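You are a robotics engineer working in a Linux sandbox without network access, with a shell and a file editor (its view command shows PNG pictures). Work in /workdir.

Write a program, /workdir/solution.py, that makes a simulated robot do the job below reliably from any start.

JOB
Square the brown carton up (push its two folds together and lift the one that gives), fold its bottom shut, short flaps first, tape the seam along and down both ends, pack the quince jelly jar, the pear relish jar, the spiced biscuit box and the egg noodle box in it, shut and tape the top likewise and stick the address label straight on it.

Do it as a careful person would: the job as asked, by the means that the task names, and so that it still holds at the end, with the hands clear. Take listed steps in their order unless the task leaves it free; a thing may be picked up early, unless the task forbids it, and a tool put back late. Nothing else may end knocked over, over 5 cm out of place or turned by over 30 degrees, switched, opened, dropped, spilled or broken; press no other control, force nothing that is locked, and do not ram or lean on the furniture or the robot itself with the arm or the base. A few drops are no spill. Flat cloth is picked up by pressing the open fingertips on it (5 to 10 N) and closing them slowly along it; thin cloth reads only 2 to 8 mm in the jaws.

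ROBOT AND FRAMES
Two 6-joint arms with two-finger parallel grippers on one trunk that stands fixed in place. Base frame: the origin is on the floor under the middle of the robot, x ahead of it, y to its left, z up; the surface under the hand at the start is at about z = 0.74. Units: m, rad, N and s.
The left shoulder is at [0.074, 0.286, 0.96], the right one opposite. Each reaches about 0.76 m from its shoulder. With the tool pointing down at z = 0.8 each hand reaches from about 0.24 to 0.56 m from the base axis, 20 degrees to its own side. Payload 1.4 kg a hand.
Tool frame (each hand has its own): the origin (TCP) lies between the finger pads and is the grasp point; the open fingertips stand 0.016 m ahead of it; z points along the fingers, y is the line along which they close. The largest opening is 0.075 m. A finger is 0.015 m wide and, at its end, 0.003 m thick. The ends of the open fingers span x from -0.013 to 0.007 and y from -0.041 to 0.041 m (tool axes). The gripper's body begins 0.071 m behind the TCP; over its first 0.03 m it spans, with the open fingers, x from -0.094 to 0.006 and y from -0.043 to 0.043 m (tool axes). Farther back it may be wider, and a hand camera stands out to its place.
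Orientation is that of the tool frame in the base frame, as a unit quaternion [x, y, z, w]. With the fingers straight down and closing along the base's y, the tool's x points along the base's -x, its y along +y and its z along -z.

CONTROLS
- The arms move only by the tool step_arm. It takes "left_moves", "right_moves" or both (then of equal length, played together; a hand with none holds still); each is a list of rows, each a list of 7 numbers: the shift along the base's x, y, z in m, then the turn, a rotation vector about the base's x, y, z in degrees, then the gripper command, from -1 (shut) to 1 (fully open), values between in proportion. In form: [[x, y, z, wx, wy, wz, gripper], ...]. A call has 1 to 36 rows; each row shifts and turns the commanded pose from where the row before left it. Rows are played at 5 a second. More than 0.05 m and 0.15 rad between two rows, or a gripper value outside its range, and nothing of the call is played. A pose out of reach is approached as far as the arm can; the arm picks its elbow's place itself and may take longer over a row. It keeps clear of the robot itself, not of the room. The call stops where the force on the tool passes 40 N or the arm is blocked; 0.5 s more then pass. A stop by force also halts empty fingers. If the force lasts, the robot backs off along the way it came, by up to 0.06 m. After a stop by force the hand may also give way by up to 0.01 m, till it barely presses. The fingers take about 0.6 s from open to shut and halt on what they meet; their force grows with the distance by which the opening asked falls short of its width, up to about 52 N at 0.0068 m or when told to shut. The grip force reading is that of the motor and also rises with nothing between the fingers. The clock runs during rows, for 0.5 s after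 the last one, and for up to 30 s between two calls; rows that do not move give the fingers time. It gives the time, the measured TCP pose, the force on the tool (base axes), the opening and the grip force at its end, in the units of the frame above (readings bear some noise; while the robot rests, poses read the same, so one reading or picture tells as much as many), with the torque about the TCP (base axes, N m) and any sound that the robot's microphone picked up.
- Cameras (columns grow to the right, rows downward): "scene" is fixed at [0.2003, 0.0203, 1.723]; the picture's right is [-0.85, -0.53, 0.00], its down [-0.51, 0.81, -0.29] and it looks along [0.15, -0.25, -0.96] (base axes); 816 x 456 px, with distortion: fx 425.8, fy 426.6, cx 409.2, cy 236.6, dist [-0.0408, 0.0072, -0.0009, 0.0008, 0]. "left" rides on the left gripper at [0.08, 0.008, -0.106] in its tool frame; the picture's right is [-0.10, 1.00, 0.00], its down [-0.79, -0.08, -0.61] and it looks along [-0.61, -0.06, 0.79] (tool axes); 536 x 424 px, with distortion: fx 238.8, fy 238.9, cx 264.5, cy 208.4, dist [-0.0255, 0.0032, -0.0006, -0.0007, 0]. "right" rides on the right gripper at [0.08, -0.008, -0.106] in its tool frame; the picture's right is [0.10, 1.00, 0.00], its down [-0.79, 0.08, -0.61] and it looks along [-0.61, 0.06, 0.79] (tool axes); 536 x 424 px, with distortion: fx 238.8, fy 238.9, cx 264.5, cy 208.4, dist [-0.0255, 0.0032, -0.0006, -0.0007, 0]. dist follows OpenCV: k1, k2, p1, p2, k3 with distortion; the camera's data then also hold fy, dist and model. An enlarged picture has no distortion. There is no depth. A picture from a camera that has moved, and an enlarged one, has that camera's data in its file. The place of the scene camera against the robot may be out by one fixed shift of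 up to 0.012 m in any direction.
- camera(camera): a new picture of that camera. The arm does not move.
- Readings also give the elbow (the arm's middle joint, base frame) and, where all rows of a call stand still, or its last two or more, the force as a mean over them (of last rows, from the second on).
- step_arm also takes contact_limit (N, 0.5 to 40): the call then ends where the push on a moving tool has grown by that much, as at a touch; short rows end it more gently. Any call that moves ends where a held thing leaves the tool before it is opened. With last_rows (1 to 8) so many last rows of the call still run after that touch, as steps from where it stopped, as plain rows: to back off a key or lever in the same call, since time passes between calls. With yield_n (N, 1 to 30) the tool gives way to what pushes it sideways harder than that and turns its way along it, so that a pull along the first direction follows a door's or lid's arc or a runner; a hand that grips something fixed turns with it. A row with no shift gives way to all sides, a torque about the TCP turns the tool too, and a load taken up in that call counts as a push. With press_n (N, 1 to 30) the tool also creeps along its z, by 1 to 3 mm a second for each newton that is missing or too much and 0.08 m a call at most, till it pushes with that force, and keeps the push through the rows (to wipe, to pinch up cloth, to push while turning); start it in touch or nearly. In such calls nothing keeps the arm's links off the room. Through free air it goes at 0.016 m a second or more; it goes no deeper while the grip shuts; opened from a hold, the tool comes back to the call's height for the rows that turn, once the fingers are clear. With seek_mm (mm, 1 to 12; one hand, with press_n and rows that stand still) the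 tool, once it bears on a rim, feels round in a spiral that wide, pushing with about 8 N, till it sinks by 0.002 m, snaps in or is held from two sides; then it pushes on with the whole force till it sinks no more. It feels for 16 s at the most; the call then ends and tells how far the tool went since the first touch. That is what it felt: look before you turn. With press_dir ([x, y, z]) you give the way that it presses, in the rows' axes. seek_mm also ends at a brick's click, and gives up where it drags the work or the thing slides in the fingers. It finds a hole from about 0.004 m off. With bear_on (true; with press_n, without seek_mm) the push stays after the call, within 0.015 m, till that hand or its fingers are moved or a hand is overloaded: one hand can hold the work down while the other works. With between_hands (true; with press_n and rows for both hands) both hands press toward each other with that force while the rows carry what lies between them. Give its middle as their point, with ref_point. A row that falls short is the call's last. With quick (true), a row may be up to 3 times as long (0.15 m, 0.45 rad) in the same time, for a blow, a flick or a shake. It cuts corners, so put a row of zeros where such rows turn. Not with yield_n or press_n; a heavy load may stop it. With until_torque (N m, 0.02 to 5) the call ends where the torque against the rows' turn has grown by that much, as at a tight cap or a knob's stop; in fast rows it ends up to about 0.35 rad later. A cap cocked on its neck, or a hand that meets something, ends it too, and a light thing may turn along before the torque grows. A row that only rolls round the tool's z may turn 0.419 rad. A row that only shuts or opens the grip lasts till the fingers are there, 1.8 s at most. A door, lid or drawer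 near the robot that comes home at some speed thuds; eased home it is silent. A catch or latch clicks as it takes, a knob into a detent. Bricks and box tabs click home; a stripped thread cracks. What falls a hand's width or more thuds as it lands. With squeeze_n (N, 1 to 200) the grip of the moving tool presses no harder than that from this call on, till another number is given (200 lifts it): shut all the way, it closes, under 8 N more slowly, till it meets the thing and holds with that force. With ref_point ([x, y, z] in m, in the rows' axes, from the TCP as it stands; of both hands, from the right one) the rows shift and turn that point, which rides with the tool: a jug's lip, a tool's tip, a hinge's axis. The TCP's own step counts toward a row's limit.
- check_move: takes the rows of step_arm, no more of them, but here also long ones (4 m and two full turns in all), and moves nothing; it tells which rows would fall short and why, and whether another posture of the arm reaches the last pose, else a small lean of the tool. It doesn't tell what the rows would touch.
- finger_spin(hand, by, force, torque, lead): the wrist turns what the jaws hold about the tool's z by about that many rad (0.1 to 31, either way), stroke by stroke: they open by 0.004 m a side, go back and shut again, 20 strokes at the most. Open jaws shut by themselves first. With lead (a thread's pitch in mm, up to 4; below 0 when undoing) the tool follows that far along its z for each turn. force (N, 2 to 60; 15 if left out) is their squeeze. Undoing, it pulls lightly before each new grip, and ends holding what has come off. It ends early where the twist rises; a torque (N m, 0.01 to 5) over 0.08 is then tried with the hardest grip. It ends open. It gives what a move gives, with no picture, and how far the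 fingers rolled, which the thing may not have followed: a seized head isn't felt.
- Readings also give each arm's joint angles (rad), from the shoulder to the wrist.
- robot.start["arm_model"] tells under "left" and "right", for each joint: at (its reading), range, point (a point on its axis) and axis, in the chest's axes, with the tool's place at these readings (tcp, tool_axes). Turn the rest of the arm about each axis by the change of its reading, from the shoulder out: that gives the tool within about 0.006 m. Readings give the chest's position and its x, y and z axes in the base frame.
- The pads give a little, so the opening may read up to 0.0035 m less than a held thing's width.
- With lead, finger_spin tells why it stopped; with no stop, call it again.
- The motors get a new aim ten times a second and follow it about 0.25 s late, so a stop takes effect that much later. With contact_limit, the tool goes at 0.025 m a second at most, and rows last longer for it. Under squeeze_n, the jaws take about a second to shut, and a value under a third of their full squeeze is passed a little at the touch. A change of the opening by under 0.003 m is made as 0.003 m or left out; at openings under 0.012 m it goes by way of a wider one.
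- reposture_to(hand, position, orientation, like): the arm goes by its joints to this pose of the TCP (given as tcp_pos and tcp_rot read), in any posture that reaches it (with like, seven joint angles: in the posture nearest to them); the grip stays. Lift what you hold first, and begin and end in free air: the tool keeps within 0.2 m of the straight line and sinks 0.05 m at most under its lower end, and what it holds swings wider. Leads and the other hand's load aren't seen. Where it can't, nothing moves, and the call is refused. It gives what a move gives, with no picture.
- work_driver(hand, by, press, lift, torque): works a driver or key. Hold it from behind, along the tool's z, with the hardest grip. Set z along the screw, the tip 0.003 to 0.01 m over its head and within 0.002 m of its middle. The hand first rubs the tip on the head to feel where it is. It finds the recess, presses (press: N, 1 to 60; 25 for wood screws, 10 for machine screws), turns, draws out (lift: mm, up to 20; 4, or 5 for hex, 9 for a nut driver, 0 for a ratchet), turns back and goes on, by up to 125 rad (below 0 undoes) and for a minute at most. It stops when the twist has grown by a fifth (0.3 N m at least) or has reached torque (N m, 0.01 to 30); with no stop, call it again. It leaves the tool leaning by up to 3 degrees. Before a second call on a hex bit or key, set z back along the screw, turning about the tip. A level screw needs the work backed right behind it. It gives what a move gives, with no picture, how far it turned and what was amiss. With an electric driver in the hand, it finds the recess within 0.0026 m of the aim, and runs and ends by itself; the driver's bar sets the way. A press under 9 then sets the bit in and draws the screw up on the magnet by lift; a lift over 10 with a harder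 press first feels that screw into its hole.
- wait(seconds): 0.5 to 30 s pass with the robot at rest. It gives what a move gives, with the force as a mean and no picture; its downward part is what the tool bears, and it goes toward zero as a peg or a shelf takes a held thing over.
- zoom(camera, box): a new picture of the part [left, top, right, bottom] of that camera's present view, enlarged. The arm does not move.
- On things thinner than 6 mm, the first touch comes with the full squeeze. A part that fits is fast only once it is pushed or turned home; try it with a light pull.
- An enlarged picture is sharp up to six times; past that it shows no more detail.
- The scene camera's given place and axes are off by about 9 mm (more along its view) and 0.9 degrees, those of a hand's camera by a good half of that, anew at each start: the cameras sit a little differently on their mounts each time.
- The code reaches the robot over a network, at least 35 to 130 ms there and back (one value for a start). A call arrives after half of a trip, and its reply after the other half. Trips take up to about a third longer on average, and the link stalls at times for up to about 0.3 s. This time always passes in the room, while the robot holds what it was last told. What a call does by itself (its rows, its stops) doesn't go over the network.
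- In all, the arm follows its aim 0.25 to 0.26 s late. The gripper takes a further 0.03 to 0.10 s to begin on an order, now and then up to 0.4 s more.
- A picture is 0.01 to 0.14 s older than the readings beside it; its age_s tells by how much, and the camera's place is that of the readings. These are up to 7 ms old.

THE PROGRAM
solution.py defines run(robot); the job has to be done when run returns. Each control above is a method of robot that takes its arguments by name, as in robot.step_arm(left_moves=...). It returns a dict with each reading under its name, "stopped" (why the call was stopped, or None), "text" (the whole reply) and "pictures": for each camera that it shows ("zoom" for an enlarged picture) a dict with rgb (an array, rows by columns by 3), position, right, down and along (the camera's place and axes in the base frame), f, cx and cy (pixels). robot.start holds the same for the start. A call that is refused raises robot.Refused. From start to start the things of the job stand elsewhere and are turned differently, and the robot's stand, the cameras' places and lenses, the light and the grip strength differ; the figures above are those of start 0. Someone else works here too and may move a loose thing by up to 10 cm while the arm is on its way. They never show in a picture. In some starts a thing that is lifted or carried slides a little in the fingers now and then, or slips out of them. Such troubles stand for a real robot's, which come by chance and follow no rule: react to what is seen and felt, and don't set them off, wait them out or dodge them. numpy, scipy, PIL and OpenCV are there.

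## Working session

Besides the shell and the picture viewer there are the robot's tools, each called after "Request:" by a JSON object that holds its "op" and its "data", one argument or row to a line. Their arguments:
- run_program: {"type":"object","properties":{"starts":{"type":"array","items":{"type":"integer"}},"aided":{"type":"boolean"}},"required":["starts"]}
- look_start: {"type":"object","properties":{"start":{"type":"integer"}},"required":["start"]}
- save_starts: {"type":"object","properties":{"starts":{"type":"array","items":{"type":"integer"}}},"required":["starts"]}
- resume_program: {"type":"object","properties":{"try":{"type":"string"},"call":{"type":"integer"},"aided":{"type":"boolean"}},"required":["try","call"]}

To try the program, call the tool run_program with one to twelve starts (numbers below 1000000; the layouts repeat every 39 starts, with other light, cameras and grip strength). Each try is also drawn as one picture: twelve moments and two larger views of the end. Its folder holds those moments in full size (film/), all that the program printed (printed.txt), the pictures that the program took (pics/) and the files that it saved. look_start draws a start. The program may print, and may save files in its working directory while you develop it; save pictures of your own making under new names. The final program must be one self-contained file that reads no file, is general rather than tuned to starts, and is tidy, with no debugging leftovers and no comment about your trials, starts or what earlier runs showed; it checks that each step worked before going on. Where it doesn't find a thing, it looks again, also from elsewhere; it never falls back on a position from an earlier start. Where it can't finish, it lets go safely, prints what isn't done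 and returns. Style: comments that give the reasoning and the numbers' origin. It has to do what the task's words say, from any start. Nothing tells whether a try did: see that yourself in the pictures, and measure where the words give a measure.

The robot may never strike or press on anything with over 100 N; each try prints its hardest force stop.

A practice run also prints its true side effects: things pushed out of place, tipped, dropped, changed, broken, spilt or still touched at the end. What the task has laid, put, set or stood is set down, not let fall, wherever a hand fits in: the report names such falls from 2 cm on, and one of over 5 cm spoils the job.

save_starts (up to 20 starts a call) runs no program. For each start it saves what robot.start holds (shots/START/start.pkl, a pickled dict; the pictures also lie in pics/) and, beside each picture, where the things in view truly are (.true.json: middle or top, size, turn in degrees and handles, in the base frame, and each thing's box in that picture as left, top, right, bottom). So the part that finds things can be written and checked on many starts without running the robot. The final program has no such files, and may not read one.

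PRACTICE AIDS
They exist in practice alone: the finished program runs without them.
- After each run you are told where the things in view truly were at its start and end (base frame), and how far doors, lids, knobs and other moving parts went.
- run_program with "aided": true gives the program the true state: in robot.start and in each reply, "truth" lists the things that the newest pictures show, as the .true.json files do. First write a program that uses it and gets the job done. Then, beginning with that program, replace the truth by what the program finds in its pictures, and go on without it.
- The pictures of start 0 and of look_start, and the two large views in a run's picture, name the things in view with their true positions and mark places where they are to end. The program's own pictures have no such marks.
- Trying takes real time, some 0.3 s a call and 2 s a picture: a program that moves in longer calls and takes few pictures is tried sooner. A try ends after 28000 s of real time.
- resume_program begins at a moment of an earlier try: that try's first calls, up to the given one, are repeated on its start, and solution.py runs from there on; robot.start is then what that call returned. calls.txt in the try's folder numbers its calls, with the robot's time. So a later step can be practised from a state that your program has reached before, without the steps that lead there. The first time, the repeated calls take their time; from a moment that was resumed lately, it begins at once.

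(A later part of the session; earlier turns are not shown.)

```bash
cd /workdir; grep -n "note(\|log(\|keep(\|SCORES\|\.score\|self\.fit\b\|troubled\|DRY" src/[a-y]_*.py | wc -l; cat src/z_dev.py
```

```text
39


# ================================================================ dev harness
import glob, json, os, pickle, sys, types, traceback, time
np.set_printoptions(precision=4, suppress=True, linewidth=190)
DRY = False
_out = None


def log(*a):
    global _out
    if DRY: return print(*a)
    _out = _out or open('log.txt', 'w', buffering=1)
    print(f'[{PX.n} {PX.t:.0f}s]', *a, file=_out)


class Proxy:
    def __init__(s, robot):
        s.r, s.start, s.n, s.T, s.t, s.Refused = robot, robot.start, 0, {}, robot.start['time_s'], robot.Refused
        s.note(robot.start)

    def note(s, rep):
        s.now = {x['name'].replace('brown carton ', ''): x for x in rep.get('truth') or []}
        s.T.update(s.now); s.t = rep.get('time_s', s.t); s.last = rep

    def __getattr__(s, name):
        def call(**kw):
            rep = getattr(s.r, name)(**kw); s.n += 1; s.note(rep)
            t = rep['text']
            if rep.get('stopped'): log('   STOP', rep['stopped'][:150], where())
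            if 'out of reach' in t and name == 'step_arm':
                i = t.index('out of reach'); log('   SHORT', t[max(0, i - 12):i + 270].replace('\n', ' '), where())
            if rep.get('heard'): log('   SOUND', str(rep['heard'])[:70], where())
            return rep
        return call


def where(n=2):
    skip = ('call', 'play', 'move', 'where', '_choose', 'choose', '_see', 'note', '_note', 'settle', '_find')
    return '<' + ' '.join(f'{f.name}:{f.lineno}' for f in [f for f in traceback.extract_stack() if f.name not in skip][::-1][:n]) + '>'


def _register():
    m = sys.modules.setdefault('sol', types.ModuleType('sol'))
    for k, v in list(globals().items()):
        if isinstance(v, type) and v.__module__ in (__name__, 'builtins', 'sol') and k not in dir(__builtins__):
            v.__module__ = 'sol'; setattr(m, k, v)


def ck(name, shop):
    if DRY: return
    _register(); rig = shop.rig; r = rig.robot; rig.robot = shop.fit = None
    for v in rig.lenses.values(): v.rgb = None
    pickle.dump((shop, name, r.n, r.T), open(f'ck_{r.n:04d}_{r.t:.1f}_{name}.pkl', 'wb')); rig.robot = r
    log(f'== ck {name}')


def truth_text():
    s = ''; x = PX.now.get('brown carton')
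    if x: s += f" C={x['centre']} yaw={x['yaw']:.0f} tilt={x['tilt']}"
    for n, x in sorted(PX.now.items()):
        if 'now' in x: s += f" {''.join(w[0] for w in n.split())}={x['now']:.0f}"
    return s


def keep(view, tag):
    if not DRY: cv2.imwrite(f'k{PX.n:04d}_{tag}.jpg', view.rgb[..., ::-1], [cv2.IMWRITE_JPEG_QUALITY, 88])
    return view


def keep_fit(fit, shapes, tag):
    tiles = []
    for o in getattr(fit, 'outlines', [])[-4:]:
        v = o.view; s = 400 / max(v.size); img = cv2.resize(v.rgb, None, fx=s, fy=s, interpolation=cv2.INTER_AREA)
        for p, r in zip((v.project(o.place(shapes)[o.kept]) + .5) * s - .5, o.rim):
            if abs(p).max() < 900: cv2.circle(img, (int(p[0] * 16), int(p[1] * 16)), 16, (255, 0, 0) if r else (0, 80, 255), -1, cv2.LINE_AA, 4)
        t = np.zeros((400, 400, 3), np.uint8); t[:img.shape[0], :img.shape[1]] = img; tiles.append(t)
    if tiles: cv2.imwrite(f'k{PX.n:04d}_{tag}.jpg', np.hstack(tiles)[..., ::-1], [cv2.IMWRITE_JPEG_QUALITY, 88])


def _note(self, tag, point=None):
    s = ''
    for a in self.rig.arms:
        s += f' {a.name[0]}: F={a.felt().round(1)} err={(1000 * (a.pose.p - a.target.p)).round()} w={a.width:.4f}'
    if not DRY:
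        lens = self.rig.preview(); p = self.carton.pose @ (-0.03 * Z) if point is None else point; u = lens.project(p); h = 0.2 * lens.f / norm(p - lens.pose.p)
        box = np.r_[np.maximum(u - h, 0), np.minimum(u + h, lens.size)]
        if (box[2:] - box[:2]).min() > 20: keep(self.rig.look(None, box), tag.replace(' ', '_'))
    log('NOTE', tag, s, truth_text())
Shop.note = _note
_see0, _choose0, _find0 = Shop.see_carton, Shop.choose, Shop.find


def _see(self, *a, **k):
    if DRY:
        self.carton = (k.get('guesses') or [self.carton])[0]; return self.carton
    before, t0 = self.carton, time.process_time()
    try: return _see0(self, *a, **k)
    finally:
        c, f = self.carton, self.fit
        keep_fit(f, f.carton.shapes, 'fit')
        log(f'SEE q={f.quality:.2f} n={len(getattr(f,"outlines",[]))} {time.process_time() - t0:.0f}s d={(1000 * (c.pose.p - before.pose.p)[:2]).round()} p={c.pose.p.round(3)} yaw={heading(c.pose.R[:, 0]):.1f} skew={c.skew:.1f} folds={[round(v) for v in c.folds.values()]} |', truth_text(), where(1))


def why(self, arm, stations, boxes=None, mate=True):
    names = {id(CHEST): 'chest', id(TABLE_TOP): 'table'}; out = []
    mates = mate if isinstance(mate, list) else [self.mate(arm) if mate else None]
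    for k, (pose, width, *touched) in enumerate(stations):
        others = mates[k % len(mates)]
        q = inverse(arm.side, pose); r = arm.room(q)
        if q is None: out.append((-9, f's{k}:far')); continue
        j = np.minimum(q - RANGE[:, 0], RANGE[:, 1] - q).argmin(); out.append((r / 0.15, f's{k}:J{j + 1} {r:.2f}'))
        out.append(((0.012+min(1,5)*CHEST.gaps(arm_balls(arm, q - arm.offset, width)[0]).min()) / 0.012, f"s{k}:chest+12 {0.012+CHEST.gaps(arm_balls(arm, q - arm.offset, width)[0]).min():.3f}"))
        for b in (self.room() if boxes is None else boxes):
            g = b.gaps(arm_balls(arm, q, width)[0]).min(); out.append((g / 0.012, f's{k}:{names.get(id(b), b.paint)} {g:.3f}'))
        for i, b in enumerate([TABLE_TOP, *touched]):
            g = clearance(arm, q, [], None, width, [b]); out.append((g / 0.012, f's{k}:touch{i - 1} {g:.3f}'))
        if others is not None: g = clearance(arm, q, [], others, width); out.append((g / 0.012, f's{k}:mate {g:.3f}'))
    out.sort(); return out[0][0], ', '.join(t for _, t in out[:3])


def _choose(self, arm, options, *a, **k):
    t = time.time(); options = list(options)
    try: key = _choose0(self, arm, options, *a, **k)
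    except Trouble:
        rooms = [min(arm.room(inverse(arm.side, s[0])) for s in st) for _, st in options]
        for w in sorted(why(self, arm, options[i][1], *a, **k) for i in np.argsort(rooms)[-12:])[-3:]: log('  WHY', w[1], where(1))
        raise
    st = [s for kk, s in options if kk is key][0]; R = st[0][0].R
    log(f'choose {arm.name[0]} {self.score:.2f} #{[kk is key for kk, s in options].index(True)}/{len(options)} az={heading(R[:, 2]):.0f} tilt={math.degrees(math.acos(-R[2, 2])):.0f} x={R[:, 0].round(1)} {time.time() - t:.1f}s', why(self, arm, st, *a, **k)[1] if self.score < 0.9 else '', where(1))
    SCORES.append((where(2), self.score)); return key


def _find(self, thing, *a):
    if DRY: return True
    before = thing.place; r = _find0(self, thing, *a)
    log(f'FIND {thing.name} q={self.fit.quality:.2f}', thing.place.round(3), 'moved', ((thing.place - before) * (1000, 1000, 1)).round(), where(1)); return r
Shop.see_carton, Shop.choose, Shop.find = _see, _choose, _find
_held0 = Shop.see_held


def _held(self, arm):
    if DRY: return True
    hold, thing = arm.hold, arm.load; r = _held0(self, arm); f = self.fit
    keep_fit(f, moved(arm.pose @ Pose((f.values[0], 0, f.values[1]), rot(Y, f.values[2])) @ hold, thing.parts), 'held')
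    log(f'HELD q={f.quality:.2f} n={len(getattr(f,"outlines",[]))} slid={(f.values * (1000, 1000, 1)).round(1)} +-{(f.doubt * (1000, 1000, 1)).round(1)} w={arm.width:.4f} F={arm.felt().round(1)}', where(1)); return r
Shop.see_held = _held
SCORES = []
RESUME = '*'


def troubled(shop):
    if DRY: raise
    log('TROUBLE', traceback.format_exc()[-330:].replace('\n', ' | '))
    if shop.carton: shop.note('trouble')
_carry0, _run0 = carry_out, run
UNTIL = None


def carry_out(shop, step):
    try: ok = _carry0(shop, step)
    except Exception:
        if DRY: raise
        log(traceback.format_exc()); print('CRASH in', step.__name__, traceback.format_exc()[-300:]); raise SystemExit
    ck(step.__name__, shop)
    if step.__name__ == UNTIL: raise SystemExit
    return ok


def run(robot):
    global PX
    PX = Proxy(robot)
    try: _run0(PX)
    except SystemExit: pass
    print(f'call {PX.n} t={PX.t:.0f}')
```

```bash
cd /workdir; (export OMP_NUM_THREADS=1; timeout 900 python3 tools/dry.py 6 11 0 16 7 20 > /tmp/dry1.txt 2>&1 &) ; cat src/m_job.py src/k_pack.py
```

```text
# ---------------------------------------------------------------- the job
# Every step starts from the state that it finds, so one that breaks off is simply begun again
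# once the hands are clear and the things have been looked at.

def stand_to_fold(shop):
    stand_up(shop, work_place(shop))


def stand_to_pack(shop):
    stand_up(shop, pack_place(shop))


def park_both(shop):
    for arm in shop.rig.arms:
        shop.park(arm)


FOLDING = [start_folds, fold_shut]
TAPING = [tape_seam, tape_end, change_ends, tape_end, lay_gun_down]
JOB = [("find the things", [Shop.survey]),
       ("square the carton up", [open_carton, stand_to_fold, square_up]),
       ("fold its bottom shut", FOLDING),
       ("tape its bottom", TAPING),
       ("turn it over", [lay_over, stand_to_pack]),
       ("pack the goods", [find_goods] + [pack_next] * len(SLOTS)),
       ("fold its top shut", FOLDING),
       ("tape its top", TAPING),
       ("put the tape gun back", [return_gun]),
       ("stick the label on", [take_label, lay_label, press_label]),
       ("take the hands away", [park_both])]
ATTEMPTS = 6


def clear_hands(shop):
    """Stop pressing, let go of flaps, draw both hands back, and put down what they carry."""
    rig = shop.rig
    # The jaws get a second to show if they still hold their load.
    with contextlib.suppress(Stopped):
        rig.play({arm: [arm.q] * 5 for arm in rig.arms},
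                 grips={arm: min(WIDEST, arm.width + 0.014) for arm in rig.arms if not arm.load})
    for arm in rig.arms:
        arm.pinch = None
        if lost_load(arm):
            thing, fell = arm.load, arm.pose @ arm.hold
            thing.pose = level(*fell.p[:2], heading(fell.R[:, 0]), thing.floor)
            arm.carry(None)
            thing.dropped = True
            if thing in shop.goods and (np.abs(shop.carton.pose.inv() @ fell.p) < (LONG, WIDE, 9)).all():
                print(f"{thing.name} has fallen into the carton")
                thing.pose = None
    for arm in sorted(rig.arms, key=lambda arm: -arm.pose.p[2]):
        shop.back_off(arm)
    for arm in sorted(rig.arms, key=lambda arm: bool(arm.load)):
        if arm.load and arm.source:
            set_down(shop, arm, arm.source)
        shop.park(arm)


def take_stock(shop):
    """Look at all that a trouble may have changed."""
    if shop.carton:
        free = [arm for arm in shop.rig.arms if not arm.load]
        skew = 0.01 if shop.carton.floored else 5
        shop.see_carton(*free, guesses=shop.maybe, shift=0.015, skew=skew, **dict.fromkeys(SIDES, 6))
        if free:
            shop.face(free[0], shop.carton.pose.p, 0.2)
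        shop.see_carton(*free, guesses=[shop.carton, *(guess.but(pose=shop.carton.pose) for guess in shop.maybe
                                                       if guess.lying == shop.carton.lying)], skew=skew, **dict.fromkeys(SIDES, 6))
        find_goods(shop)
        park_both(shop)


def carry_out(shop, step):
    """Do a step, again if need be; True if it has worked."""
    shop.maybe, shop.shunned = [], []
    for attempt in range(ATTEMPTS):
        try:
            if attempt:
                clear_hands(shop)
                take_stock(shop)
            step(shop)
            return True
        except (Trouble, shop.rig.robot.Refused) as trouble:
            print(f"{step.__name__}: {trouble}")
            shop.shunned += [(arm, arm.q) for arm in shop.rig.arms if isinstance(trouble, Stopped)]
            troubled(shop)
    return False


def run(robot):
    shop = Shop(robot)
    for number, (_, job_steps) in enumerate(JOB):
        if not all(carry_out(shop, step) for step in job_steps):
            print("Not done:", "; ".join(name for name, _ in JOB[number:]))
            carry_out(shop, clear_hands)
            return
    print("The job is done.")


# ---------------------------------------------------------------- packing
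# The hand fits between the flaps only with its jaws closing along the carton's length, near the
# middle, and with the fingers' straight edges toward a long wall. So the goods go in two rows of
# two, each against a long wall, and the carton stands endwise to the right arm, whose wrist can
# then face either wall.

class Slot:
    """How a good is packed: its size along the carton and across it, its place (x, and the side
    of y), the turns of the hand that grip it so, and how far from its middle it is held."""

    def __init__(self, size, x, side, yaws, squeeze, toward=0.0):
        self.width, self.squeeze = size[0], squeeze
        self.frame = Pose((x, side * (WIDE - size[1] / 2 - 0.004), 0.006 - DEEP), rot(Z, -90 * side))
        # Any lower, and the hand's camera would meet a flap. The lean centres the hand's body between the flaps.
        hold = Pose((-toward, 0, 0.058), lean(0, 6))
        self.grips = [Pose(R=rot(Z, yaw)) @ hold for yaw in yaws]
        self.tool = self.frame @ hold


# Light boxes are spoilt by a hard grip.
SLOTS = [Slot((0.048, 0.075), -0.037, 1, (0, 180), 10, 0.012), Slot((0.06, 0.048), -0.033, -1, (90, 270), 10),
         *(Slot((0.05, 0.055), 0.038, side, range(0, 360, 20), 20) for side in (1, -1))]


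def pack_place(shop):
    work = work_place(shop).p
    place = vec(max(0.39, shop.front(work[1]) + 0.095), max(work[1] - 0.06, min(work[1], -0.25)), TABLE)
    return level(*place[:2], bearing(shop.right, place) + 180, TABLE)


def reach_stations(pose, width):
    return [(pose, min(WIDEST, width + 0.026)), (pose @ Pose(-0.055 * Z), WIDEST), (pose + 0.06 * Z, width)]


def packable(shop, good, slot, pose):
    """The score and the grip with which the right hand can take a good from a pose, pointing straight down."""
    return shop.rank(shop.right, [(grip, reach_stations(pose @ grip, slot.width)) for grip in slot.grips], shop.all(good), False)


def free_spot(shop, good):
    """The frame on the table or the parts board that is the clearest of all else, in both hands' reach."""
    spots = np.array([[x, y, BOARD + 0.03, 0.0] for x in np.arange(0.24, 0.5, 0.01) for y in np.arange(-0.2, 0.14, 0.01)])
    on_board = shop.board.shapes[0].beyond(shop.board.pose.inv() @ spots[:, :3])[:, :2].max(1)
    margins = [0.44 - np.linalg.norm(spots[:, :2] - (0.06, -0.3), axis=1), 0.56 - np.linalg.norm(spots[:, :2] - (0.06, 0.3), axis=1),
               3 * (np.abs(on_board + 0.005) - 0.03), spots[:, 0] - shop.front(0) - 0.04]
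    margins += [shape.gaps(spots) - 0.055 for shape in shop.room(good, shop.board, shop.gun_board)]
    margins += [shape.gaps(spots) - 0.09 for shape in shop.carton.shapes]
    best = np.min(margins, 0).argmax()
    return level(*spots[best, :2], good.place[2], BOARD if on_board[best] < 0 else TABLE)


def free_places(shop, good, slot):
    """Poses on the free spot from which a good can be packed."""
    spot = free_spot(shop, good)
    places = [spot @ Pose(R=rot(Z, turned)) for turned in range(-90, 91, 30)]
    scores = [packable(shop, good, slot, place)[0] for place in places]
    return [place for place, score in zip(places, scores) if score >= min(0.8, max(scores) - 0.1)]


def relay(shop, good, slot):
    """Bring a good nearer with a leaning hand, as the right one has to point straight down to pack it."""
    places, size, plans = free_places(shop, good, slot), 2 * good.parts[0].half, []
    for twist, arm in itertools.product((0, 12, -12, 24, -24) if good.period else (0,), shop.rig.arms):
        options, pose = [], good.pose @ Pose(R=rot(Z, twist))
        for yaw in range(0, 360, 90 if good.period else 15):
            width = size[0] if yaw % 180 else size[1]
            for tilt in (0, 15, 30, 40, 50, -15, -30) if width < 0.065 - 0.0005 * abs(twist) else ():
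                grip = Pose((0, 0, good.size[2] - 0.014), lean(yaw, tilt))
                options += [((arm, grip, width, twist, place), reach_stations(pose @ grip, width) + reach_stations(place @ grip, width))
                            for place in places]
        score, key = shop.rank(arm, options, shop.all(good), False)
        plans.append((min(score, 0.8) - 0.02 * len(plans), key))
    score, key = max(plans, key=lambda plan: plan[0])
    SCORES.append(('relay', score)); log('relay', good.name, round(score, 2), key and (key[0].name, key[1].R[:, 2].round(2), key[3]))
    if key is None:
        raise Trouble(f"{good.name} is out of reach")
    arm, grip, width, twist, place = key
    shop.park(shop.other(arm))
    if pick_up(shop, arm, good, grip, width, slot.squeeze, 0.06, twist):
        set_down(shop, arm, place)
    shop.park(shop.left)


def right_up(shop, good, slot):
    """Give a toppled good a quarter turn upward. Where no hand can, it is first laid down in a better way."""
    (length, width, height), spot, plans = good.size, free_spot(shop, good), []
    raised = at_point(length / 2 * Z, rot(Y, -90), height / 2 * Z)
    ends = [Pose(R=rot(Z, yaw)) for yaw in range(0, 360, good.period)]  # a box may be raised by either end
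    for arm, end in itertools.product(shop.rig.arms, ends):
        grips = [end @ Pose((0.004, 0, height / 2 + 0.005), lean(180, tilt, roll)) for tilt in range(-45, 76, 15) for roll in (0, 180)]
        grips = [grip for grip in grips if shop.rank(arm, [(grip, reach_stations(good.pose @ grip, width))], shop.all(good), False)[0] > 0]
        turned = [level(*spot.p[:2], yaw, spot.p[2]) for yaw in range(0, 360, 30)]
        handy = [level(*spot.p[:2], bearing(arm, spot.p) + 180 + yaw, spot.p[2]) for yaw in (0, 30, -30, 60, -60)]
        for enough, places, turn_up in ((0.9, turned, raised), (0.2, handy[:3], Pose()), (0.1, handy[3:], Pose())):
            score, key = shop.rank(arm, [((arm, grip, place, turn_up @ end), reach_stations(good.pose @ grip, width)
                                          + reach_stations(place @ turn_up @ end @ grip, width))
                                         for grip in grips for place in places], shop.all(good), False)
            plans += [(min(score, enough), turn_up is raised, key)] if key else []
    if not plans:
        raise Trouble(f"{good.name} has fallen out of reach")
    _, rises, (arm, grip, place, turn_up) = max(plans, key=lambda plan: plan[0])
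    log('right_up', good.name, _, rises, arm.name, grip.R[:, 2].round(2))
    shop.park(shop.other(arm))
    if pick_up(shop, arm, good, grip, width, slot.squeeze, 0.06):
        set_down(shop, arm, place @ turn_up)
        if rises:
            good.rest([size[2] for size, *_ in good.ways].index(length))
            good.pose, good.floor = place @ Pose(R=rot(Z, 90 * (good.size[1] != width))), place.p[2]
    shop.park(shop.left)


def put_in(shop, slot, grip):
    """Lower the held good into the carton clear of the flaps, take it to its wall, and set it down there."""
    rig, right = shop.rig, shop.right

    def hand(height, off_wall=0.0, tilt=0.0):
        rim = shop.carton.pose
        pose = rim @ slot.tool @ Pose(-slid * X) + height * Z + off_wall * (rim.R @ slot.frame.R[:, 0])
        return pose.turned(rot(rim.R[:, 1], tilt), pose.p - 0.03 * Z)

    def sinks(pose):
        """One that stops short has come down on a neighbour."""
        rig.move(right, pose, step=0.008)
        return right.pose.p[2] < pose.p[2] + 0.016

    slid = 0.0
    # High up, the wrist cannot point straight down.
    tilt = shop.choose(right, [(tilt, [(hand(0.18, 0.018, tilt), 0)]) for tilt in (0, 8, 16)])
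    shop.go(right, hand(0.18, 0.018, tilt))
    check_load(right)
    shop.see_held(right)
    slid = np.clip((right.hold.p - grip.inv().p)[0] / 2, -0.005, 0.005)
    shop.see_carton(near=2, far=2)
    rig.move(right, hand(0.18, 0.018, tilt), step=0.015)
    for nudge in (0, 0.004, 0.008):
        outward = nudge * shop.carton.pose.R @ unit(np.sign(slot.frame.p) * (1, 1, 0))
        rig.move(right, hand(0.1, 0.012), hand(0.078) + outward, step=0.012)
        rig.settle(right)
        if sinks(hand(0.035) + outward) and sinks(hand(0) + outward):
            break
        shop.note("short")
        rig.move(right, hand(0.085), step=0.012)
        shop.see_carton(near=2, far=2)
    else:
        raise Trouble(f"{right.load.name} does not go into the carton")
    shop.note("in")
    check_load(right)
    right.carry(None)
    rig.move(right, right.target - 0.002 * Z, rows=3)
    right.grip = right.width
    rig.move(right, right.target, grip=right.width + 0.009, rows=5)
    shop.note("left")
    rig.move(right, hand(0.07), hand(0.135, 0.004), step=0.015)


def pack_next(shop):
    """Pack the good that is easiest to take; its place is then free for those out of reach or toppled."""
    right, waiting = shop.right, [(good, slot) for good, slot in zip(shop.goods, SLOTS) if good.pose]
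    for _ in range(8 if waiting else 0):
        upright = [(good, slot) for good, slot in waiting if not good.way]
        if not upright:
            right_up(shop, *waiting[0])
            continue
        score, grip, good, slot = max(((*packable(shop, good, slot, good.pose), good, slot) for good, slot in upright), key=lambda o: o[0])
        log('direct', good.name, round(score, 2))
        if score < 0.4:
            good, slot = min(waiting, key=lambda each: norm(each[0].pose.p[:2] - (0.06, -0.3)))
            (right_up if good.way else relay)(shop, good, slot)
        elif pick_up(shop, right, good, grip, slot.width, slot.squeeze, 0.06):
            put_in(shop, slot, grip)
            return
    if waiting:
        raise Trouble("the goods are not all packed")


def find_dropped(shop, good):
    """Look from all sides where a good has come to rest, and on which face."""
    before, others, found = good.place, shop.all(good), []
    arm = shop.left if before[1] > -0.15 else shop.right
    *_, views = shop.viewpoints(good.pose.p, [arm])
    shop.park(arm)
    for way, good.floor in itertools.product(range(len(good.ways)), (BOARD, TABLE)):
        good.rest(way)
        fit = good.seek(views, others, before, 0.5)
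        if fit and fit.quality > SEEN and shop.floor_under(fit.values) == good.floor:
            found.append((fit.quality + 0.03 * (way == 0), way, good.floor, fit))
    log('DROPPED', [(round(f[0], 2), f[1], f[3].values.round(3)) for f in found])
    if not found:
        raise Trouble(f"{good.name} is not to be seen")
    _, way, good.floor, fit = max(found, key=lambda each: each[0])
    good.rest(way)
    good.put(fit)
    good.dropped = False


def find_goods(shop):
    for good in sorted((good for good in shop.goods if good.pose), key=lambda good: good.dropped):
        try:
            if not good.dropped:
                shop.find(good, shop.left)
        except Trouble:
            good.dropped = True  # or knocked over by one that was
        if good.dropped:
            find_dropped(shop, good)
    shop.park(shop.left)
```

```bash
cd /workdir; cat src/f_things.py; cat src/g_shop.py | head -150
```

```text
# ---------------------------------------------------------------- the things on the table
# Sizes are measured in calibrated pictures. Each thing's frame lies under its middle.

def level(x, y, yaw, z=0.0):
    return Pose((x, y, z), rot(Z, yaw))


def moved(pose, shapes):
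    copies = [copy.copy(shape) for shape in shapes]
    for shape in copies:
        shape.pose = pose @ shape.pose
    return copies


def block(size, paint, x=0.0, y=0.0, z=0.0):
    return Box(Pose((x, y, z + size[2] / 2)), size, paint)


def can(radius, height, paint, x=0.0, y=0.0, z=0.0):
    return Can(Pose((x, y, z + height / 2)), radius, height, paint)


class Thing:
    """A rigid thing standing on a level. It looks the same after a turn by period.

    patch tells how to seek it in a colour map: paints, height, size and the patch's middle."""

    def __init__(self, name, parts, patch, floor=BOARD, period=180, weight=0.0, middle=(0, 0, 0.03)):
        self.name, self.parts, self.patch, self.floor, self.period = name, parts, patch, floor, period
        self.weight, self.middle = weight, vec(*middle)
        self.pose, self.dropped = None, False

    @property
    def balls(self):
        return np.vstack([part.balls() for part in self.parts if part.half.min() > 0.002])

    @property
    def shapes(self):
        return [] if self.pose is None else moved(self.pose, self.parts)

    @property
    def place(self):
        return vec(*self.pose.p[:2], heading(self.pose.R[:, 0]))

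    def model(self, values):
        return moved(level(*values, self.floor), self.parts)

    def fit(self, views, guess, others=(), spread=(0.012, 0.012, 8)):
        fit = Fit(self.model, guess, spread, views, others, spacing=max(0.005, max(self.patch[2]) / 30))
        inside = vec(*fit.values[:2], self.floor + self.patch[1] / 2, 0)[None]
        if any(shape.gaps(inside) < -0.002 for shape in others):
            fit.quality = fit.evidence = 0.0  # it has latched on to another thing
        return fit

    def seek(self, views, others=(), near=None, reach=9):
        """The best fit among the places where its colours are, or None."""
        paints, height, size, *offset = self.patch
        yaws = np.arange(0, 180, 10) if self.period else [0]
        shares = colour_map(views, paints, self.floor + height)
        cells = np.column_stack([MAP.reshape(-1, 2), np.tile((self.floor + height / 2, 0), (shares.size, 1))])
        for shape in others:
            shares[shape.gaps(cells).reshape(shares.shape) < -0.001] = 0
        fits = []
        for x, y, yaw in patches(shares, size, yaws, near, reach):
            for turned in range(0, max(self.period, 1), 180):
                at = level(x, y, yaw + turned) @ -vec(*(offset or (0, 0)), 0)
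                fits.append(self.fit(views, (*at[:2], yaw + turned), others))
        return max((fit for fit in fits if fit.quality), key=lambda fit: fit.evidence, default=None)

    def put(self, fit):
        """Of the turns that look alike, it keeps the one nearest to what it had."""
        x, y, yaw = fit.values
        before = yaw if self.pose is None else self.place[2]
        self.pose = level(x, y, before + wrap(yaw - before, self.period) if self.period else 0, self.floor)


class Good(Thing):
    """A thing to be packed, which may topple if it is dropped.

    ways are how it can rest, upright first, each as its size, parts, patch and period. In the others
    it is righted by a quarter turn about its y axis that brings x to the top, or by two such turns."""

    def __init__(self, name, ways, weight):
        super().__init__(name, None, None, weight=weight)
        self.ways = ways
        self.rest(0)

    def rest(self, way):
        self.way = way
        self.size, self.parts, self.patch, self.period = self.ways[way]


def jar():
    parts = [can(0.0245, 0.052, "jar"), can(0.0232, 0.0095, "lid", z=0.0585)]
    lying = moved(Pose((-0.034, 0, 0.025), rot(Y, 90)), parts)
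    return Good("a jar", [((0.05, 0.05, 0.068), parts, (("jar", "red"), 0.047, (0.045, 0.045)), 0),
                          ((0.068, 0.05, 0.05), lying, (("jar", "red"), 0.032, (0.062, 0.045)), 360)], 1.6)


def packet(name, paint, *sizes):
    return Good(name, [(size, [block(size, paint)], ((paint,), size[2] - 0.011, size[:2]), 180) for size in sizes], 0.8)


def slab(name, size):
    return Thing(name, [block(size, "tan")], (("not table",), size[2], size[:2]), floor=TABLE)


# The tape gun lies on its side; x runs along its handle toward the roller.
ROLLER = vec(0.1425, -0.052, 0.029)
HUB = (0.03, 0.01)
GUN = [block((0.12, 0.024, 0.028), "blue", -0.094, -0.0175, 0.015), can(0.0535, 0.047, "glossy orange", *HUB, 0.005),
       can(0.036, 0.002, "glossy blue", *HUB, 0.052), can(0.01, 0.051, "black", *ROLLER[:2], 0.003),
       block((0.05, 0.04, 0.047), None, 0.12, -0.018, 0.005)]

# The label lies on its feeder and overhangs it toward -x.
LABEL = vec(0.114, 0.076, 0.0002)
FEEDER = [block((0.1065, 0.118, 0.073), "black", 0.031), block(LABEL, "white", z=0.0745)]

# The instruction card is a tent of two sheets, with its origin under the middle of its front edge.
CARD = [Box(Pose((0.0965 + 0.048 * side, 0, 0.1325), rot(Y, -20 * side)), (0.003, 0.44, 0.282)) for side in (-1, 1)]

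# The carton: half its length and half its width between the creases, and its walls' height.
LONG, WIDE, DEEP = 0.095, 0.0675, 0.101
SHEET, FLAP = 0.0035, 0.0685
SIDES = "left", "right", "near", "far"


class Carton:
    """Its pose lies in the middle of the rim that is worked on, with x along the long walls to
    the right and z out of that end. skew (degrees) shifts the far wall to the right. folds are
    that end's flap angles, from 0 (open) to 90 (shut); floored says that the other end is shut."""

    def __init__(self, pose, skew=0.0, floored=False):
        self.pose, self.skew, self.floored = pose, skew, floored
        self.folds = dict.fromkeys(SIDES, 0.0)

    def but(self, **changes):
        """A copy with other flap angles (by side), pose, skew or floored."""
        other = copy.copy(self)
        other.folds = {side: changes.pop(side, angle) for side, angle in self.folds.items()}
        other.__dict__.update(changes)
        return other

    @property
    def across(self):
        """The direction of the short walls in its own axes."""
        return vec(sin(self.skew), cos(self.skew), 0)

    def flap(self, side, angle=None):
        """A flap's frame: on its crease, with y out of its outer face and z along it."""
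        angle = self.folds[side] if angle is None else angle
        sign = 1 if side in ("right", "far") else -1
        if side in ("left", "right"):
            # The short flaps are creased lower by the sheet's thickness, to lie under the long ones.
            middle, out = sign * LONG * X - 0.004 * Z, sign * cross(self.across, Z)
        else:
            middle, out = sign * WIDE * self.across, sign * Y
        along, out_now = Z * cos(angle) - out * sin(angle), out * cos(angle) + Z * sin(angle)
        return self.pose @ Pose(middle + out * SHEET / 2, np.column_stack([cross(out_now, along), out_now, along]))

    def leaf(self, side, angle=None):
        width = 2 * (WIDE if side in ("left", "right") else LONG) - 0.005
        return Box(self.flap(side, angle) @ Pose(FLAP / 2 * Z), (width, SHEET, FLAP), "tan")

    @property
    def walls(self):
        """The walls with what is at the other end: open flaps or the floor."""
        shapes = []
        for side in SIDES:
            crease = self.flap(side, 0)
            width, height = (2 * WIDE, DEEP - 0.008) if side in ("left", "right") else (2 * LONG, DEEP)
            shapes.append(Box(crease @ Pose(-height / 2 * Z), (width, SHEET, height), "tan"))
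            if not self.floored:
                shapes.append(Box(crease @ Pose(-(height + FLAP / 2) * Z), (width - 0.005, SHEET, FLAP), "tan"))
        if self.floored:
            shapes.append(Box(self.pose @ Pose((0.002 - DEEP) * Z), (2 * LONG + SHEET, 2 * WIDE + SHEET, 0.008), "tan"))
        return shapes

    def without(self, *sides):
        return self.walls + [self.leaf(side) for side in SIDES if side not in sides]

    @property
    def shapes(self):
        return self.without()

    @property
    def lying(self):
        return self.pose.R[2, 2] < 0.5

    @property
    def lowest(self):
        return min(shape.corners()[:, 2].min() for shape in self.walls)

    def resting(self, skew=None):
        """A copy set on the table; if it lies, another skew leaves the lower wall in its place."""
        other = self.but(skew=self.skew if skew is None else skew)
        if self.lying:
            other.pose = other.pose + (self.flap("near").p - other.flap("near").p)
        other.pose = other.pose + (TABLE - other.lowest) * Z
        return other

    def varied(self, x, y, yaw, skew, *folds):
        """A copy shifted, turned about the upright, skewed and folded by so much more."""
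        pose = self.pose.turned(rot(Z, yaw), self.pose @ (-DEEP / 2 * Z)) + (x, y, 0)
        other = self.but(pose=pose, **{side: self.folds[side] + more for side, more in zip(SIDES, folds)})
        return other.resting(self.skew + skew)


# ---------------------------------------------------------------- the robot at its table

def lean(azimuth, tilt, roll=0):
    """Tool axes that point tilt degrees off straight down toward an azimuth; unrolled, the camera is behind."""
    ahead = rot(Z, azimuth) @ X
    return axes(ahead * sin(tilt) - Z * cos(tilt), x=-ahead * cos(tilt) - Z * sin(tilt)) @ rot(Z, -roll)


def at_point(point, R, at):
    """The pose with axes R that brings its point at to a point of the room."""
    return Pose(point - R @ at, R)


def foremost(R, direction, width=0.0):
    """The point of the fingers' ends (tool axes) that leads when they go in a direction."""
    corners = np.array([[x, y * (width / 2 + 0.003), TIP[2]] for x in (-0.008, 0.006) for y in (1, -1)])
    ahead = corners @ R.T @ direction
    return corners[ahead > ahead.max() - 0.0005].mean(0)


def bearing(arm, point):
    return heading(point - vec(0.06, -0.3 * arm.side, 0))


def steps(start, end, step):
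    """Values after start up to end, at most step apart."""
    return np.linspace(start, end, 2 + int(abs(end - start) / step))[1:]


SEEN = 0.3  # share of its edges from which a thing counts as found; chance fits stay below it


class Shop:
    """The robot and what it knows of the things before it."""

    def __init__(self, robot):
        self.rig = Rig(robot)
        self.left, self.right = self.rig.arms
        self.goods = [packet("the biscuit box", "teal", (0.075, 0.048, 0.056), (0.075, 0.056, 0.048), (0.056, 0.048, 0.075)),
                      packet("the noodle box", "purple", (0.06, 0.044, 0.066), (0.066, 0.06, 0.044), (0.066, 0.044, 0.06)),
                      jar(), jar()]
        self.feeder = Thing("the label feeder", FEEDER, (("white",), 0.075, LABEL[:2]), period=360)
        self.gun = Thing("the tape gun", GUN, (("blue",), 0.045, (0.12, 0.035), -0.094, -0.0175), period=360,
                         weight=5.4, middle=(0.005, 0, 0.029))
        self.card = Thing("the card", CARD, None)
        self.board = slab("the parts board", (0.21, 0.33, 0.008))
        self.gun_board = slab("the tape gun's board", (0.15, 0.33, 0.008))
        self.things = [*self.goods, self.feeder, self.gun, self.card, self.board, self.gun_board]
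        self.carton = self.edge = self.gun_home = self.label_plan = None
        self.maybe = []  # the states that the carton may be left in, should the present step break off
        self.shunned = []  # the arms and postures in which the robot has stopped during that step

    def room(self, *without):
        """The shapes of all things but the carton and those named."""
        return [shape for thing in self.things if thing not in without for shape in thing.shapes]

    def all(self, *without):
        return self.room(*without) + (self.carton.shapes if self.carton else [])

    def other(self, arm):
        return self.left if arm is self.right else self.right

    def mate(self, arm, pose=None, width=None):
        """Balls round the other arm, as it stands or with its hand in a pose."""
        other = self.other(arm)
        balls = np.vstack(arm_balls(other, other.goal if pose is None else other.solve(pose), width))
        balls[-15:, 3] += 0.018  # the robot keeps the arms farther off each other's wrists and links
        return balls

    def floor_under(self, place):
        spot = vec(*place[:2], TABLE + 0.004, 0)[None]
        return BOARD if min(board.shapes[0].gaps(spot) for board in (self.board, self.gun_board)) < 0 else TABLE

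    # ---- moving

    def rank(self, arm, options, boxes=None, mate=True):
        """The score and key of the option (key, stations) that leaves the joints and the hand the most room.

        A station is a pose, the jaws' opening, and the boxes that the fingertips may touch in it.
        mate says if the other arm stays as it stands, or lists its balls station by station.
        The score is 1 or more where there is room enough, and below 0 where the hand would brush something."""
        boxes = self.room() if boxes is None else boxes
        mates = mate if isinstance(mate, list) else [self.mate(arm) if mate else None]
        reached = []
        for key, stations in options:
            postures = [inverse(arm.side, pose) for pose, *_ in stations]
            reached.append((min(map(arm.room, postures)), key, stations, postures))
        best = -0.6, None
        for room, key, stations, postures in sorted(reached, key=lambda r: -r[0]):
            score = 1.0 + min(room, 0.4) if room > 0.15 else 1.15 * room / 0.15
            for q, (_, width, *touched), others in zip(postures, stations, itertools.cycle(mates)):
                if room < 0 or score <= best[0]:
                    break
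                gap = clearance(arm, q, boxes, others, width, [TABLE_TOP, *touched])
                score = min(score, 1.0 + 10 * (gap - 0.012) if gap > 0.012 else gap / 0.012)
            else:
                score -= 0.15 * sum(which is arm and np.abs(postures - q).max(1).min() < 0.15 for which, q in self.shunned)
                best = max(best, (score, key), key=lambda b: b[0])
        return best

    def choose(self, arm, options, boxes=None, mate=True):
        self.score, key = self.rank(arm, options, boxes, mate)
        if key is None:
            raise Trouble(f"the {arm.name} hand has no room to work")
        return key

    def go(self, arm, goal, grip=None):
        """Take a hand through free air to a pose or to joint angles; grip is set on the way."""
        end = arm.solve(goal) if isinstance(goal, Pose) else goal
        if arm.adrift:
            self.rig.take_aim(arm)
        grip0, arm.grip = arm.grip, max(arm.grip, grip or 0)
        try:
            way = find_way(arm, arm.goal, end, [TABLE_TOP, *self.all()], self.mate(arm))
        finally:
            arm.grip = grip0
        path = [q for a, b in zip(way, way[1:]) for q in joint_line(arm.side, a, b) + [b]]
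        self.rig.play({arm: path}, grips=None if grip is None else {arm: grip})

    def go_both(self, goal, grip):
        """Take each hand to its goal(arm); the left makes way first if it is where the right has to go."""
        if ball_gap(self.mate(self.left, goal(self.right), grip), self.mate(self.right)) < 0.03:
            self.park(self.left)
        for arm in (self.right, self.left):
            self.go(arm, goal(arm), grip)

    def back_off(self, arm):
        """Draw a hand away from what it may touch: up, back or between, whichever is the clearest."""
        boxes, others = [TABLE_TOP, *self.all()], self.mate(arm)
        back, out = -arm.target.R[:, 2], rot(Z, bearing(arm, arm.target.p)) @ X
        ways = [0.04 * unit(way) for way in (Z, back, Z + 0.9 * back, Z - out, Z + 0.6 * X, Z - arm.side * Y)]

        def ease(way):
            postures = [inverse(arm.side, arm.target + way * share) for share in (0.3, 0.6, 1)]
            if min(map(arm.room, postures)) < 0:
                return -9
            return sum(min(0.03, clearance(arm, q, boxes, others)) for q in postures)

        for wanted in (0.04, 0.015, 0.015, 0.015):
            best = int(np.argmax([ease(way) for way in ways]))
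            if ease(ways[best]) == -9 or clearance(arm, arm.goal, boxes, others) > wanted:
                return
            try:
                self.rig.move(arm, arm.target + ways[best], step=0.01)
            except Stopped:
                del ways[best]

    def park(self, arm):
```

```bash
cd /workdir; sed -n 151,300p src/g_shop.py; cat src/h_square.py
```

```text
        self.go(arm, PARKED + arm.offset)

    def face(self, arm, point, distance=0.2, turned=0):
        """Point a free hand at a place, which its camera then sees above the fingers."""
        options = []
        for azimuth in range(-40, 41, 20):
            for tilt in (15, 30, 45, 60):
                R = lean(bearing(arm, point) + turned + azimuth, tilt)
                options += [(pose, [(pose, arm.grip)]) for pose in (at_point(point, R @ rot(Z, a), distance * Z) for a in (-90, 0, 90))]
        self.go(arm, self.choose(arm, options, self.all()))

    # ---- looking

    def glance(self, point, radius):
        """Pictures of a place by each camera that has it in view; the scene's is enlarged."""
        views = []
        for arm in (None, *self.rig.arms):
            lens = self.rig.preview(arm)
            middle, depth = lens.project(point), (point - lens.pose.p) @ lens.pose.R[:, 2]
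            half = radius * lens.f / max(depth, 0.05)
            if depth > 0.03 and (np.abs(middle - np.divide(lens.size, 2)) < np.divide(lens.size, 2) + half / 2).all():
                box = np.r_[np.maximum(middle - half, 0), np.minimum(middle + half, lens.size)]
                if arm is None or depth < 0.6:
                    views.append(self.rig.look(arm, None if arm else box))
        return views

    def viewpoints(self, point, arms):
        """Pictures of a place as the cameras stand, and then more and more by the free arms."""
        views = self.glance(point, 0.2)
        yield views
        for turned in (0, -45, 45):
            for arm in arms:
                try:
                    self.face(arm, point, 0.24, turned)
                except Trouble:
                    continue
                views = views + self.glance(point, 0.2)
                yield views

    def survey(self):
        """Calibrate, and find the table's front edge and all that stands on it."""
        views = calibrate(self.rig)
        table = colour_map(views, ("table",), TABLE)
        self.edge = level(*border(table, 1.2, 0.1, 0.5)[0], TABLE)
        # The card stands beyond the boards, which are 0.33 m deep.
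        line, rise = border(colour_map(views, ("card",), TABLE) - table, 0.42, self.front(0) + 0.3, self.front(0) + 0.6)
        self.card.pose = level(*line, TABLE) if rise > 0.25 else None
        flat = Thing("the carton", [block((0.325, 0.238, 0.009), "tan")], (("tan",), 0.009, (0.325, 0.238)), TABLE)
        # Where a thing is not found in the pictures so far, the hands look over the table part by part.
        places = [(arm, vec(x, y, TABLE)) for x in (0.42, 0.6)
                  for arm, y in ((self.right, -0.55), (self.left, 0.1), (self.right, -0.2))]
        for thing in (self.feeder, self.gun, *self.goods, self.board, self.gun_board, flat):
            on_it = {self.board: [self.feeder, *self.goods], self.gun_board: [self.gun]}.get(thing)
            near = (np.mean([each.pose.p for each in on_it], 0), 0.08) if on_it else ()
            near = (self.feeder.pose.p, 0.33) if thing in self.goods else near
            while not (fit := thing.seek(views, self.room(), *near)) or fit.quality < SEEN:
                if not places:
                    raise Trouble(f"{thing.name} is not to be seen")
                arm, place = places.pop(0)
                self.face(arm, place, 0.3)
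                views += self.glance(place, 0.25)
            thing.put(fit)
        # Flat, the carton lies on a long wall to the left and a short one to the right, 2 degrees from shut.
        x, y, yaw = flat.place
        pose = level(x, y, wrap(yaw + 90, 180) - 90) @ Pose(-DEEP / 2 * Y, rot(X, 90))
        self.carton = Carton(pose, 88).resting()

    def front(self, y):
        """The x of the table's front edge."""
        return (self.edge.p @ self.edge.R[:, 0] - y * self.edge.R[1, 0]) / self.edge.R[0, 0]

    def find(self, thing, *arms):
        """Look where a thing is now, with the free arms if need be; True if it is where it was."""
        before, others = thing.place, self.all(thing)
        for views in self.viewpoints(thing.pose.p, arms):
            fit = thing.fit(views, before, others)
            if fit.quality < 1.5 * SEEN:
                sought = thing.seek(views, others, before, 0.3)
                fit = sought if sought and sought.evidence > 1.2 * fit.evidence else fit
            if thing.weight and thing.floor != self.floor_under(fit.values):
                thing.floor = self.floor_under(fit.values)
                fit = thing.fit(views, fit.values, others)
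            self.fit = fit
            if fit.quality > SEEN and fit.doubt[:2].max() < 0.002:
                thing.put(fit)
                return norm(fit.values[:2] - before[:2]) < 0.015
        raise Trouble(f"{thing.name} is not to be seen")

    def see_held(self, arm):
        """Look how a thing lies in the jaws, in whose plane it may have slid; False if it is not there."""
        thing, hold = arm.load, arm.hold

        def slid(values):
            return Pose((values[0], 0, values[1]), rot(Y, values[2])) @ hold

        views, arm.held = self.glance(arm.pose @ hold @ thing.middle, 0.2), arm.held[:0]
        for spread in (vec(0.003, 0.003, 3), vec(0.012, 0.01, 12)):
            fit = self.fit = Fit(lambda values: moved(arm.pose @ slid(values), thing.parts), np.zeros(3), spread, views, self.all(), 0.005)
            if fit.quality > 1.3 * SEEN:
                break
        arm.carry(thing, slid(fit.values) if fit.quality > SEEN else hold)
        return fit.quality > SEEN

    def fit_carton(self, guess, views, shift, skew, folds):
        """Fit a carton's place (within about shift), its skew and its flaps (within so many degrees)."""
        spread = [shift, shift, 400 * shift, skew] + [folds.get(side, 0.01) for side in SIDES]
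        fit = Fit(lambda values: guess.varied(*values).shapes, np.zeros(8), spread, views, self.room(), 0.01)
        fit.carton = guess.varied(*fit.values)
        return fit

    def seek_carton(self, guesses, views, shift, skew, folds):
        """The fit of the first guess, unless another is clearly better. While all are poor, it looks ever farther off."""
        ring = [0.075 * vec(cos(angle), sin(angle), 0) for angle in range(0, 360, 45)]
        best = None
        for spread, shifts, enough in ((shift, [0], 1.6), (0.02, [0], 1.5), (0.04, [0], 1.3), (0.025, ring, 0)):
            for guess, by in itertools.product(guesses, shifts):
                fit = self.fit_carton(guess.but(pose=guess.pose + by), views, spread, skew, folds)
                fit.merit = fit.quality - 0.04 * (guess is not guesses[0]) - 0.04 * (spread != shift)
                best = fit if best is None or fit.merit > best.merit else best
            if best.quality > enough * SEEN:
                break
        return best

    def see_carton(self, *arms, guesses=(), shift=0.008, skew=0.01, **folds):
        """Look how the carton is now, with the free arms if need be; it is like one of the guesses, or as it was."""
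        guesses = guesses or [self.carton]
        for views in self.viewpoints(np.mean([guess.pose @ (-0.3 * DEEP * Z) for guess in guesses], 0), arms):
            fit = self.seek_carton(guesses, views, shift, skew, folds)
            if fit.quality > 1.3 * SEEN and fit.doubt[:2].max() < 0.002 and fit.doubt[2:4].max() < 1.5:
                break
        self.fit = fit
        if fit.quality < SEEN:
            raise Trouble("the carton is not to be seen")
        self.carton = fit.carton
        return self.carton

    def carton_moved(self, *arms, **folds):
        """A last look before the carton is touched."""
        before = self.carton.pose
        return norm(self.see_carton(*arms, **folds).pose.p - before.p) > 0.008


# ---------------------------------------------------------------- squaring the carton up
# Flat, the creases hold against more than a hand can push. So the left fold is backed by the
# parts board, the left hand pins the lower layer down, and the right one pushes and lifts.

def lower_wall(carton):
    """The frame on the table under the wall that a lying carton rests on; y points away from the robot."""
    return level(*(carton.flap("near", 0) @ (-DEEP / 2 * Z))[:2], heading(carton.pose.R[:, 0]), TABLE)


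def beside_board(shop):
    """Where the lower wall lies with its fold at the board, and room for the left hand before it."""
    edge = shop.board.pose.R[:, 0] * -np.sign(shop.board.pose.R[1, 0])
    wall = level(*(shop.board.pose.p + (0.105 + LONG) * edge)[:2], heading(edge), TABLE)
    wall = wall + wall.R[:, 1] * (max(0.465, shop.front(wall.p[1]) + 0.15) - wall.p[0]) / wall.R[0, 1]
    if shop.card.pose:
        corners = shop.card.pose.inv() @ (wall @ [(x, DEEP / 2 + FLAP, 0) for x in (-LONG, LONG + 2 * WIDE)])
        wall = wall - wall.R[:, 1] * np.clip(corners[:, 0].max() + 0.012, 0, 0.026)
    return wall


def slide_to_board(shop):
    """Drag the flat carton under a fingertip till its left fold lies along the board."""
    rig, right = shop.rig, shop.right
    for _ in range(7):
        wall, aim = lower_wall(shop.carton), beside_board(shop)
        off = aim.inv() @ wall
        askew = heading(off.R[:, 0])
        if abs(askew) < 6 and off.p[0] < 0.014 and abs(off.p[1]) < 0.015:
            return
        # Held toward the corner that trails, it swings round when the other meets the board.
        spot = vec(-0.03, -0.035 * np.sign(askew), 0.011)
        start, end = wall @ spot, aim @ (spot - 0.012 * X)
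        options = []
        for R in (lean(bearing(right, start), tilt, roll) for tilt in (5, 15, 25, 35) for roll in range(-90, 91, 45)):
            options.append((R, [(at_point(point, R, foremost(R, -Z)), 0) for point in (start, end, end + 0.1 * Z)]))
        R = shop.choose(right, options)
        low = foremost(R, -Z)
        shop.go(right, at_point(start + 0.04 * Z, R, low), grip=0)
        if shop.carton_moved(right):
            continue
        rig.move(right, at_point(start, R, low), step=0.012)
        rig.move(right, right.target, force=-7 * Z, rows=2)
        rig.move(right, at_point(end, R, low), force=-7 * Z + 1.5 * unit(end - start), step=0.008)
        rig.move(right, at_point(aim @ spot, R, low), rows=3)
        rig.move(right, right.target + 0.1 * Z)
        shop.carton = shop.carton.but(pose=aim @ wall.inv() @ shop.carton.pose)
        shop.see_carton(right, shift=0.015)
    raise Trouble("the flat carton does not slide to the board")


def overlap(R, ahead):
    """How far closed fingertips that slide on the table reach over the edge of a sheet when they meet it."""
    face = np.array([[x, y, TIP[2]] for x in np.linspace(-0.008, 0.006, 29) for y in np.linspace(-0.003, 0.003, 13)]) @ R.T
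    return (face @ ahead).max() - (face @ ahead)[face[:, 2] < face[:, 2].min() + SHEET].max()


def pin_lower_flap(shop):
    """Press the left fingertips on the lower long flap. While the carton is flat, only the 4 mm
    are free by which it juts out under the short flap, and the fingertips are wedged onto these."""
    rig, left, carton = shop.rig, shop.left, shop.carton
    wall = lower_wall(carton)
    flat, ahead = carton.skew > 70, wall.R[:, 1]
    edge = wall @ (vec(0.02, -DEEP / 2 - FLAP, 0) if flat else vec(0.035, 0.012 - DEEP / 2 - FLAP, SHEET))
    swept = [shape for skew in (70, 45, 20, 0) for shape in (carton.resting(skew).leaf(side) for side in ("left", "far"))]
    holds = []
    for azimuth in range(-60, 11, 10):
        for R in (lean(heading(ahead) + azimuth, tilt, roll) for tilt in range(20, 61, 5) for roll in range(-180, 180, 5 if flat else 30)):
            # With its straight edge lowermost, a finger does not ride up onto the sheet.
            if not flat or R[2, 0] > 0 and 0.002 < overlap(R, ahead) < 0.0036:
                low = foremost(R, -Z)
                contact = edge - ahead * ((R @ (foremost(R, ahead) - low)) @ ahead - overlap(R, ahead))
                # Short of the edge the hand stands more upright, so that the wrist comes no nearer to the body.
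                holds.append((at_point(contact, R, low), at_point(contact - 0.011 * ahead, rot(wall.R[:, 0], -3) @ R, low), low))
    # Where the room is tight, the rising flaps may brush the hand: they give way at their creases.
    for brush in np.arange(0, 0.031, 0.005):
        flaps = moved(Pose(brush * ahead), swept)
        options = [(hold, [(hold[0], 0, *flaps), (hold[1], 0)]) for hold in holds]
        if shop.rank(left, options)[0] > 0.2:
            break
    pose, short, low = shop.choose(left, options)
    shop.go(left, short + 0.025 * Z, grip=0)
    if flat:
        rig.move(left, short, step=0.008)
        rig.settle(left)
        rig.play({left: left.line(pose + 0.004 * ahead, rows=5)}, {left: [(low, 1.5 * ahead - 1.5 * Z)]})
    else:
        rig.move(left, pose + 0.006 * Z, pose, step=0.008)
    rig.play({left: [left.goal] * 3}, {left: (low, 3 * ahead - 5 * Z if flat else -8 * Z)})
    return short


def push_folds(shop):
    """Push the right fold toward the left one and up, with the pad of a leaning finger."""
    rig, left, right = shop.rig, shop.left, shop.right
    wall, opened = lower_wall(shop.carton), 90 - shop.carton.skew
    along, ahead = wall.R[:, 0], wall.R[:, 1]

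    def fold(angle):
        return wall @ vec(LONG + 2 * WIDE * cos(angle) + SHEET * sin(angle), -0.015,
                          SHEET + 2 * WIDE * sin(angle) - SHEET * cos(angle))

    seat = min(0.016, fold(opened)[2] - TABLE - 0.002)  # the pad reaches so far past the fold
    options = []
    for forward_tilt in (0, 10, 20, 30):
        for side_tilt in (20, 28):
            R = rot(along, forward_tilt) @ axes(-Z * cos(side_tilt) - along * sin(side_tilt), x=-ahead)
            pad = vec(0.006 if forward_tilt else 0, np.sign(R[:, 1] @ along) * WIDEST / 2, TIP[2] - seat)
            options.append(((R, pad), [(at_point(fold(angle) + gap * along, R, pad), WIDEST)
                                       for angle, gap in ((opened, 0.012), (45, 0), (96, 0))]))
    R, pad = shop.choose(right, options, shop.room(shop.gun_board), mate=False)
    shop.go(right, at_point(fold(opened) + 0.012 * along + 0.03 * Z, R, pad), grip=WIDEST)
    rig.move(right, at_point(fold(opened) + 0.012 * along, R, pad), step=0.01)
    rig.settle(right)
    first = 4 if opened < 8 else 1
    rig.play({right: right.line(at_point(fold(opened) - 0.003 * along, R, pad), rows=6)},
             {right: (pad, -first * along - 1.5 * (opened < 8) * Z)})
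    shop.see_carton(left, skew=2)
    shop.maybe = [shop.carton.resting(skew) for skew in (40, 25, 55, 70, 85)]
    short = pin_lower_flap(shop)
    start = right.pose @ pad - fold(opened)
    # The creases yield at about 0.4 N m in all; the board slides at 7.5 N.
    angles = np.r_[opened, opened, opened, steps(opened, 40, 3), steps(max(opened, 40), 96, 5)]
    forces = [(pad, -np.interp(angle, (25, 45, 65, 92), (7, 4.8, 3, 1.8)) * along) for angle in angles]
    rig.play({right: [right.solve(at_point(start + fold(angle), R, pad)) for angle in angles]}, {right: forces})
    rig.robot.wait(seconds=6)  # a crease takes a set only by and by
    shop.note("pushed")
    rig.move(right, *(at_point(start + fold(angle) + gap * along, R, pad) for angle, gap in ((75, 0.01), (60, 0.025), (55, 0.05))),
             step=0.012)
    rig.play({left: left.line(short + 0.01 * Z, short + 0.04 * Z, step=0.012),
              right: right.line(right.target + 0.08 * Z + 0.03 * along)})


def open_carton(shop):
    """Open the flat carton so far that it can stand; it springs back by some 40 degrees."""
    for _ in range(4):
        if shop.carton.skew < 48:
            break
        if shop.carton.skew > 75:
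            slide_to_board(shop)
        push_folds(shop)
        shop.see_carton(guesses=shop.maybe, skew=6)
        shop.see_carton(shop.right, skew=3)
    if shop.carton.skew > 56:
        raise Trouble("the flat carton does not open")
    shop.park(shop.left)
```

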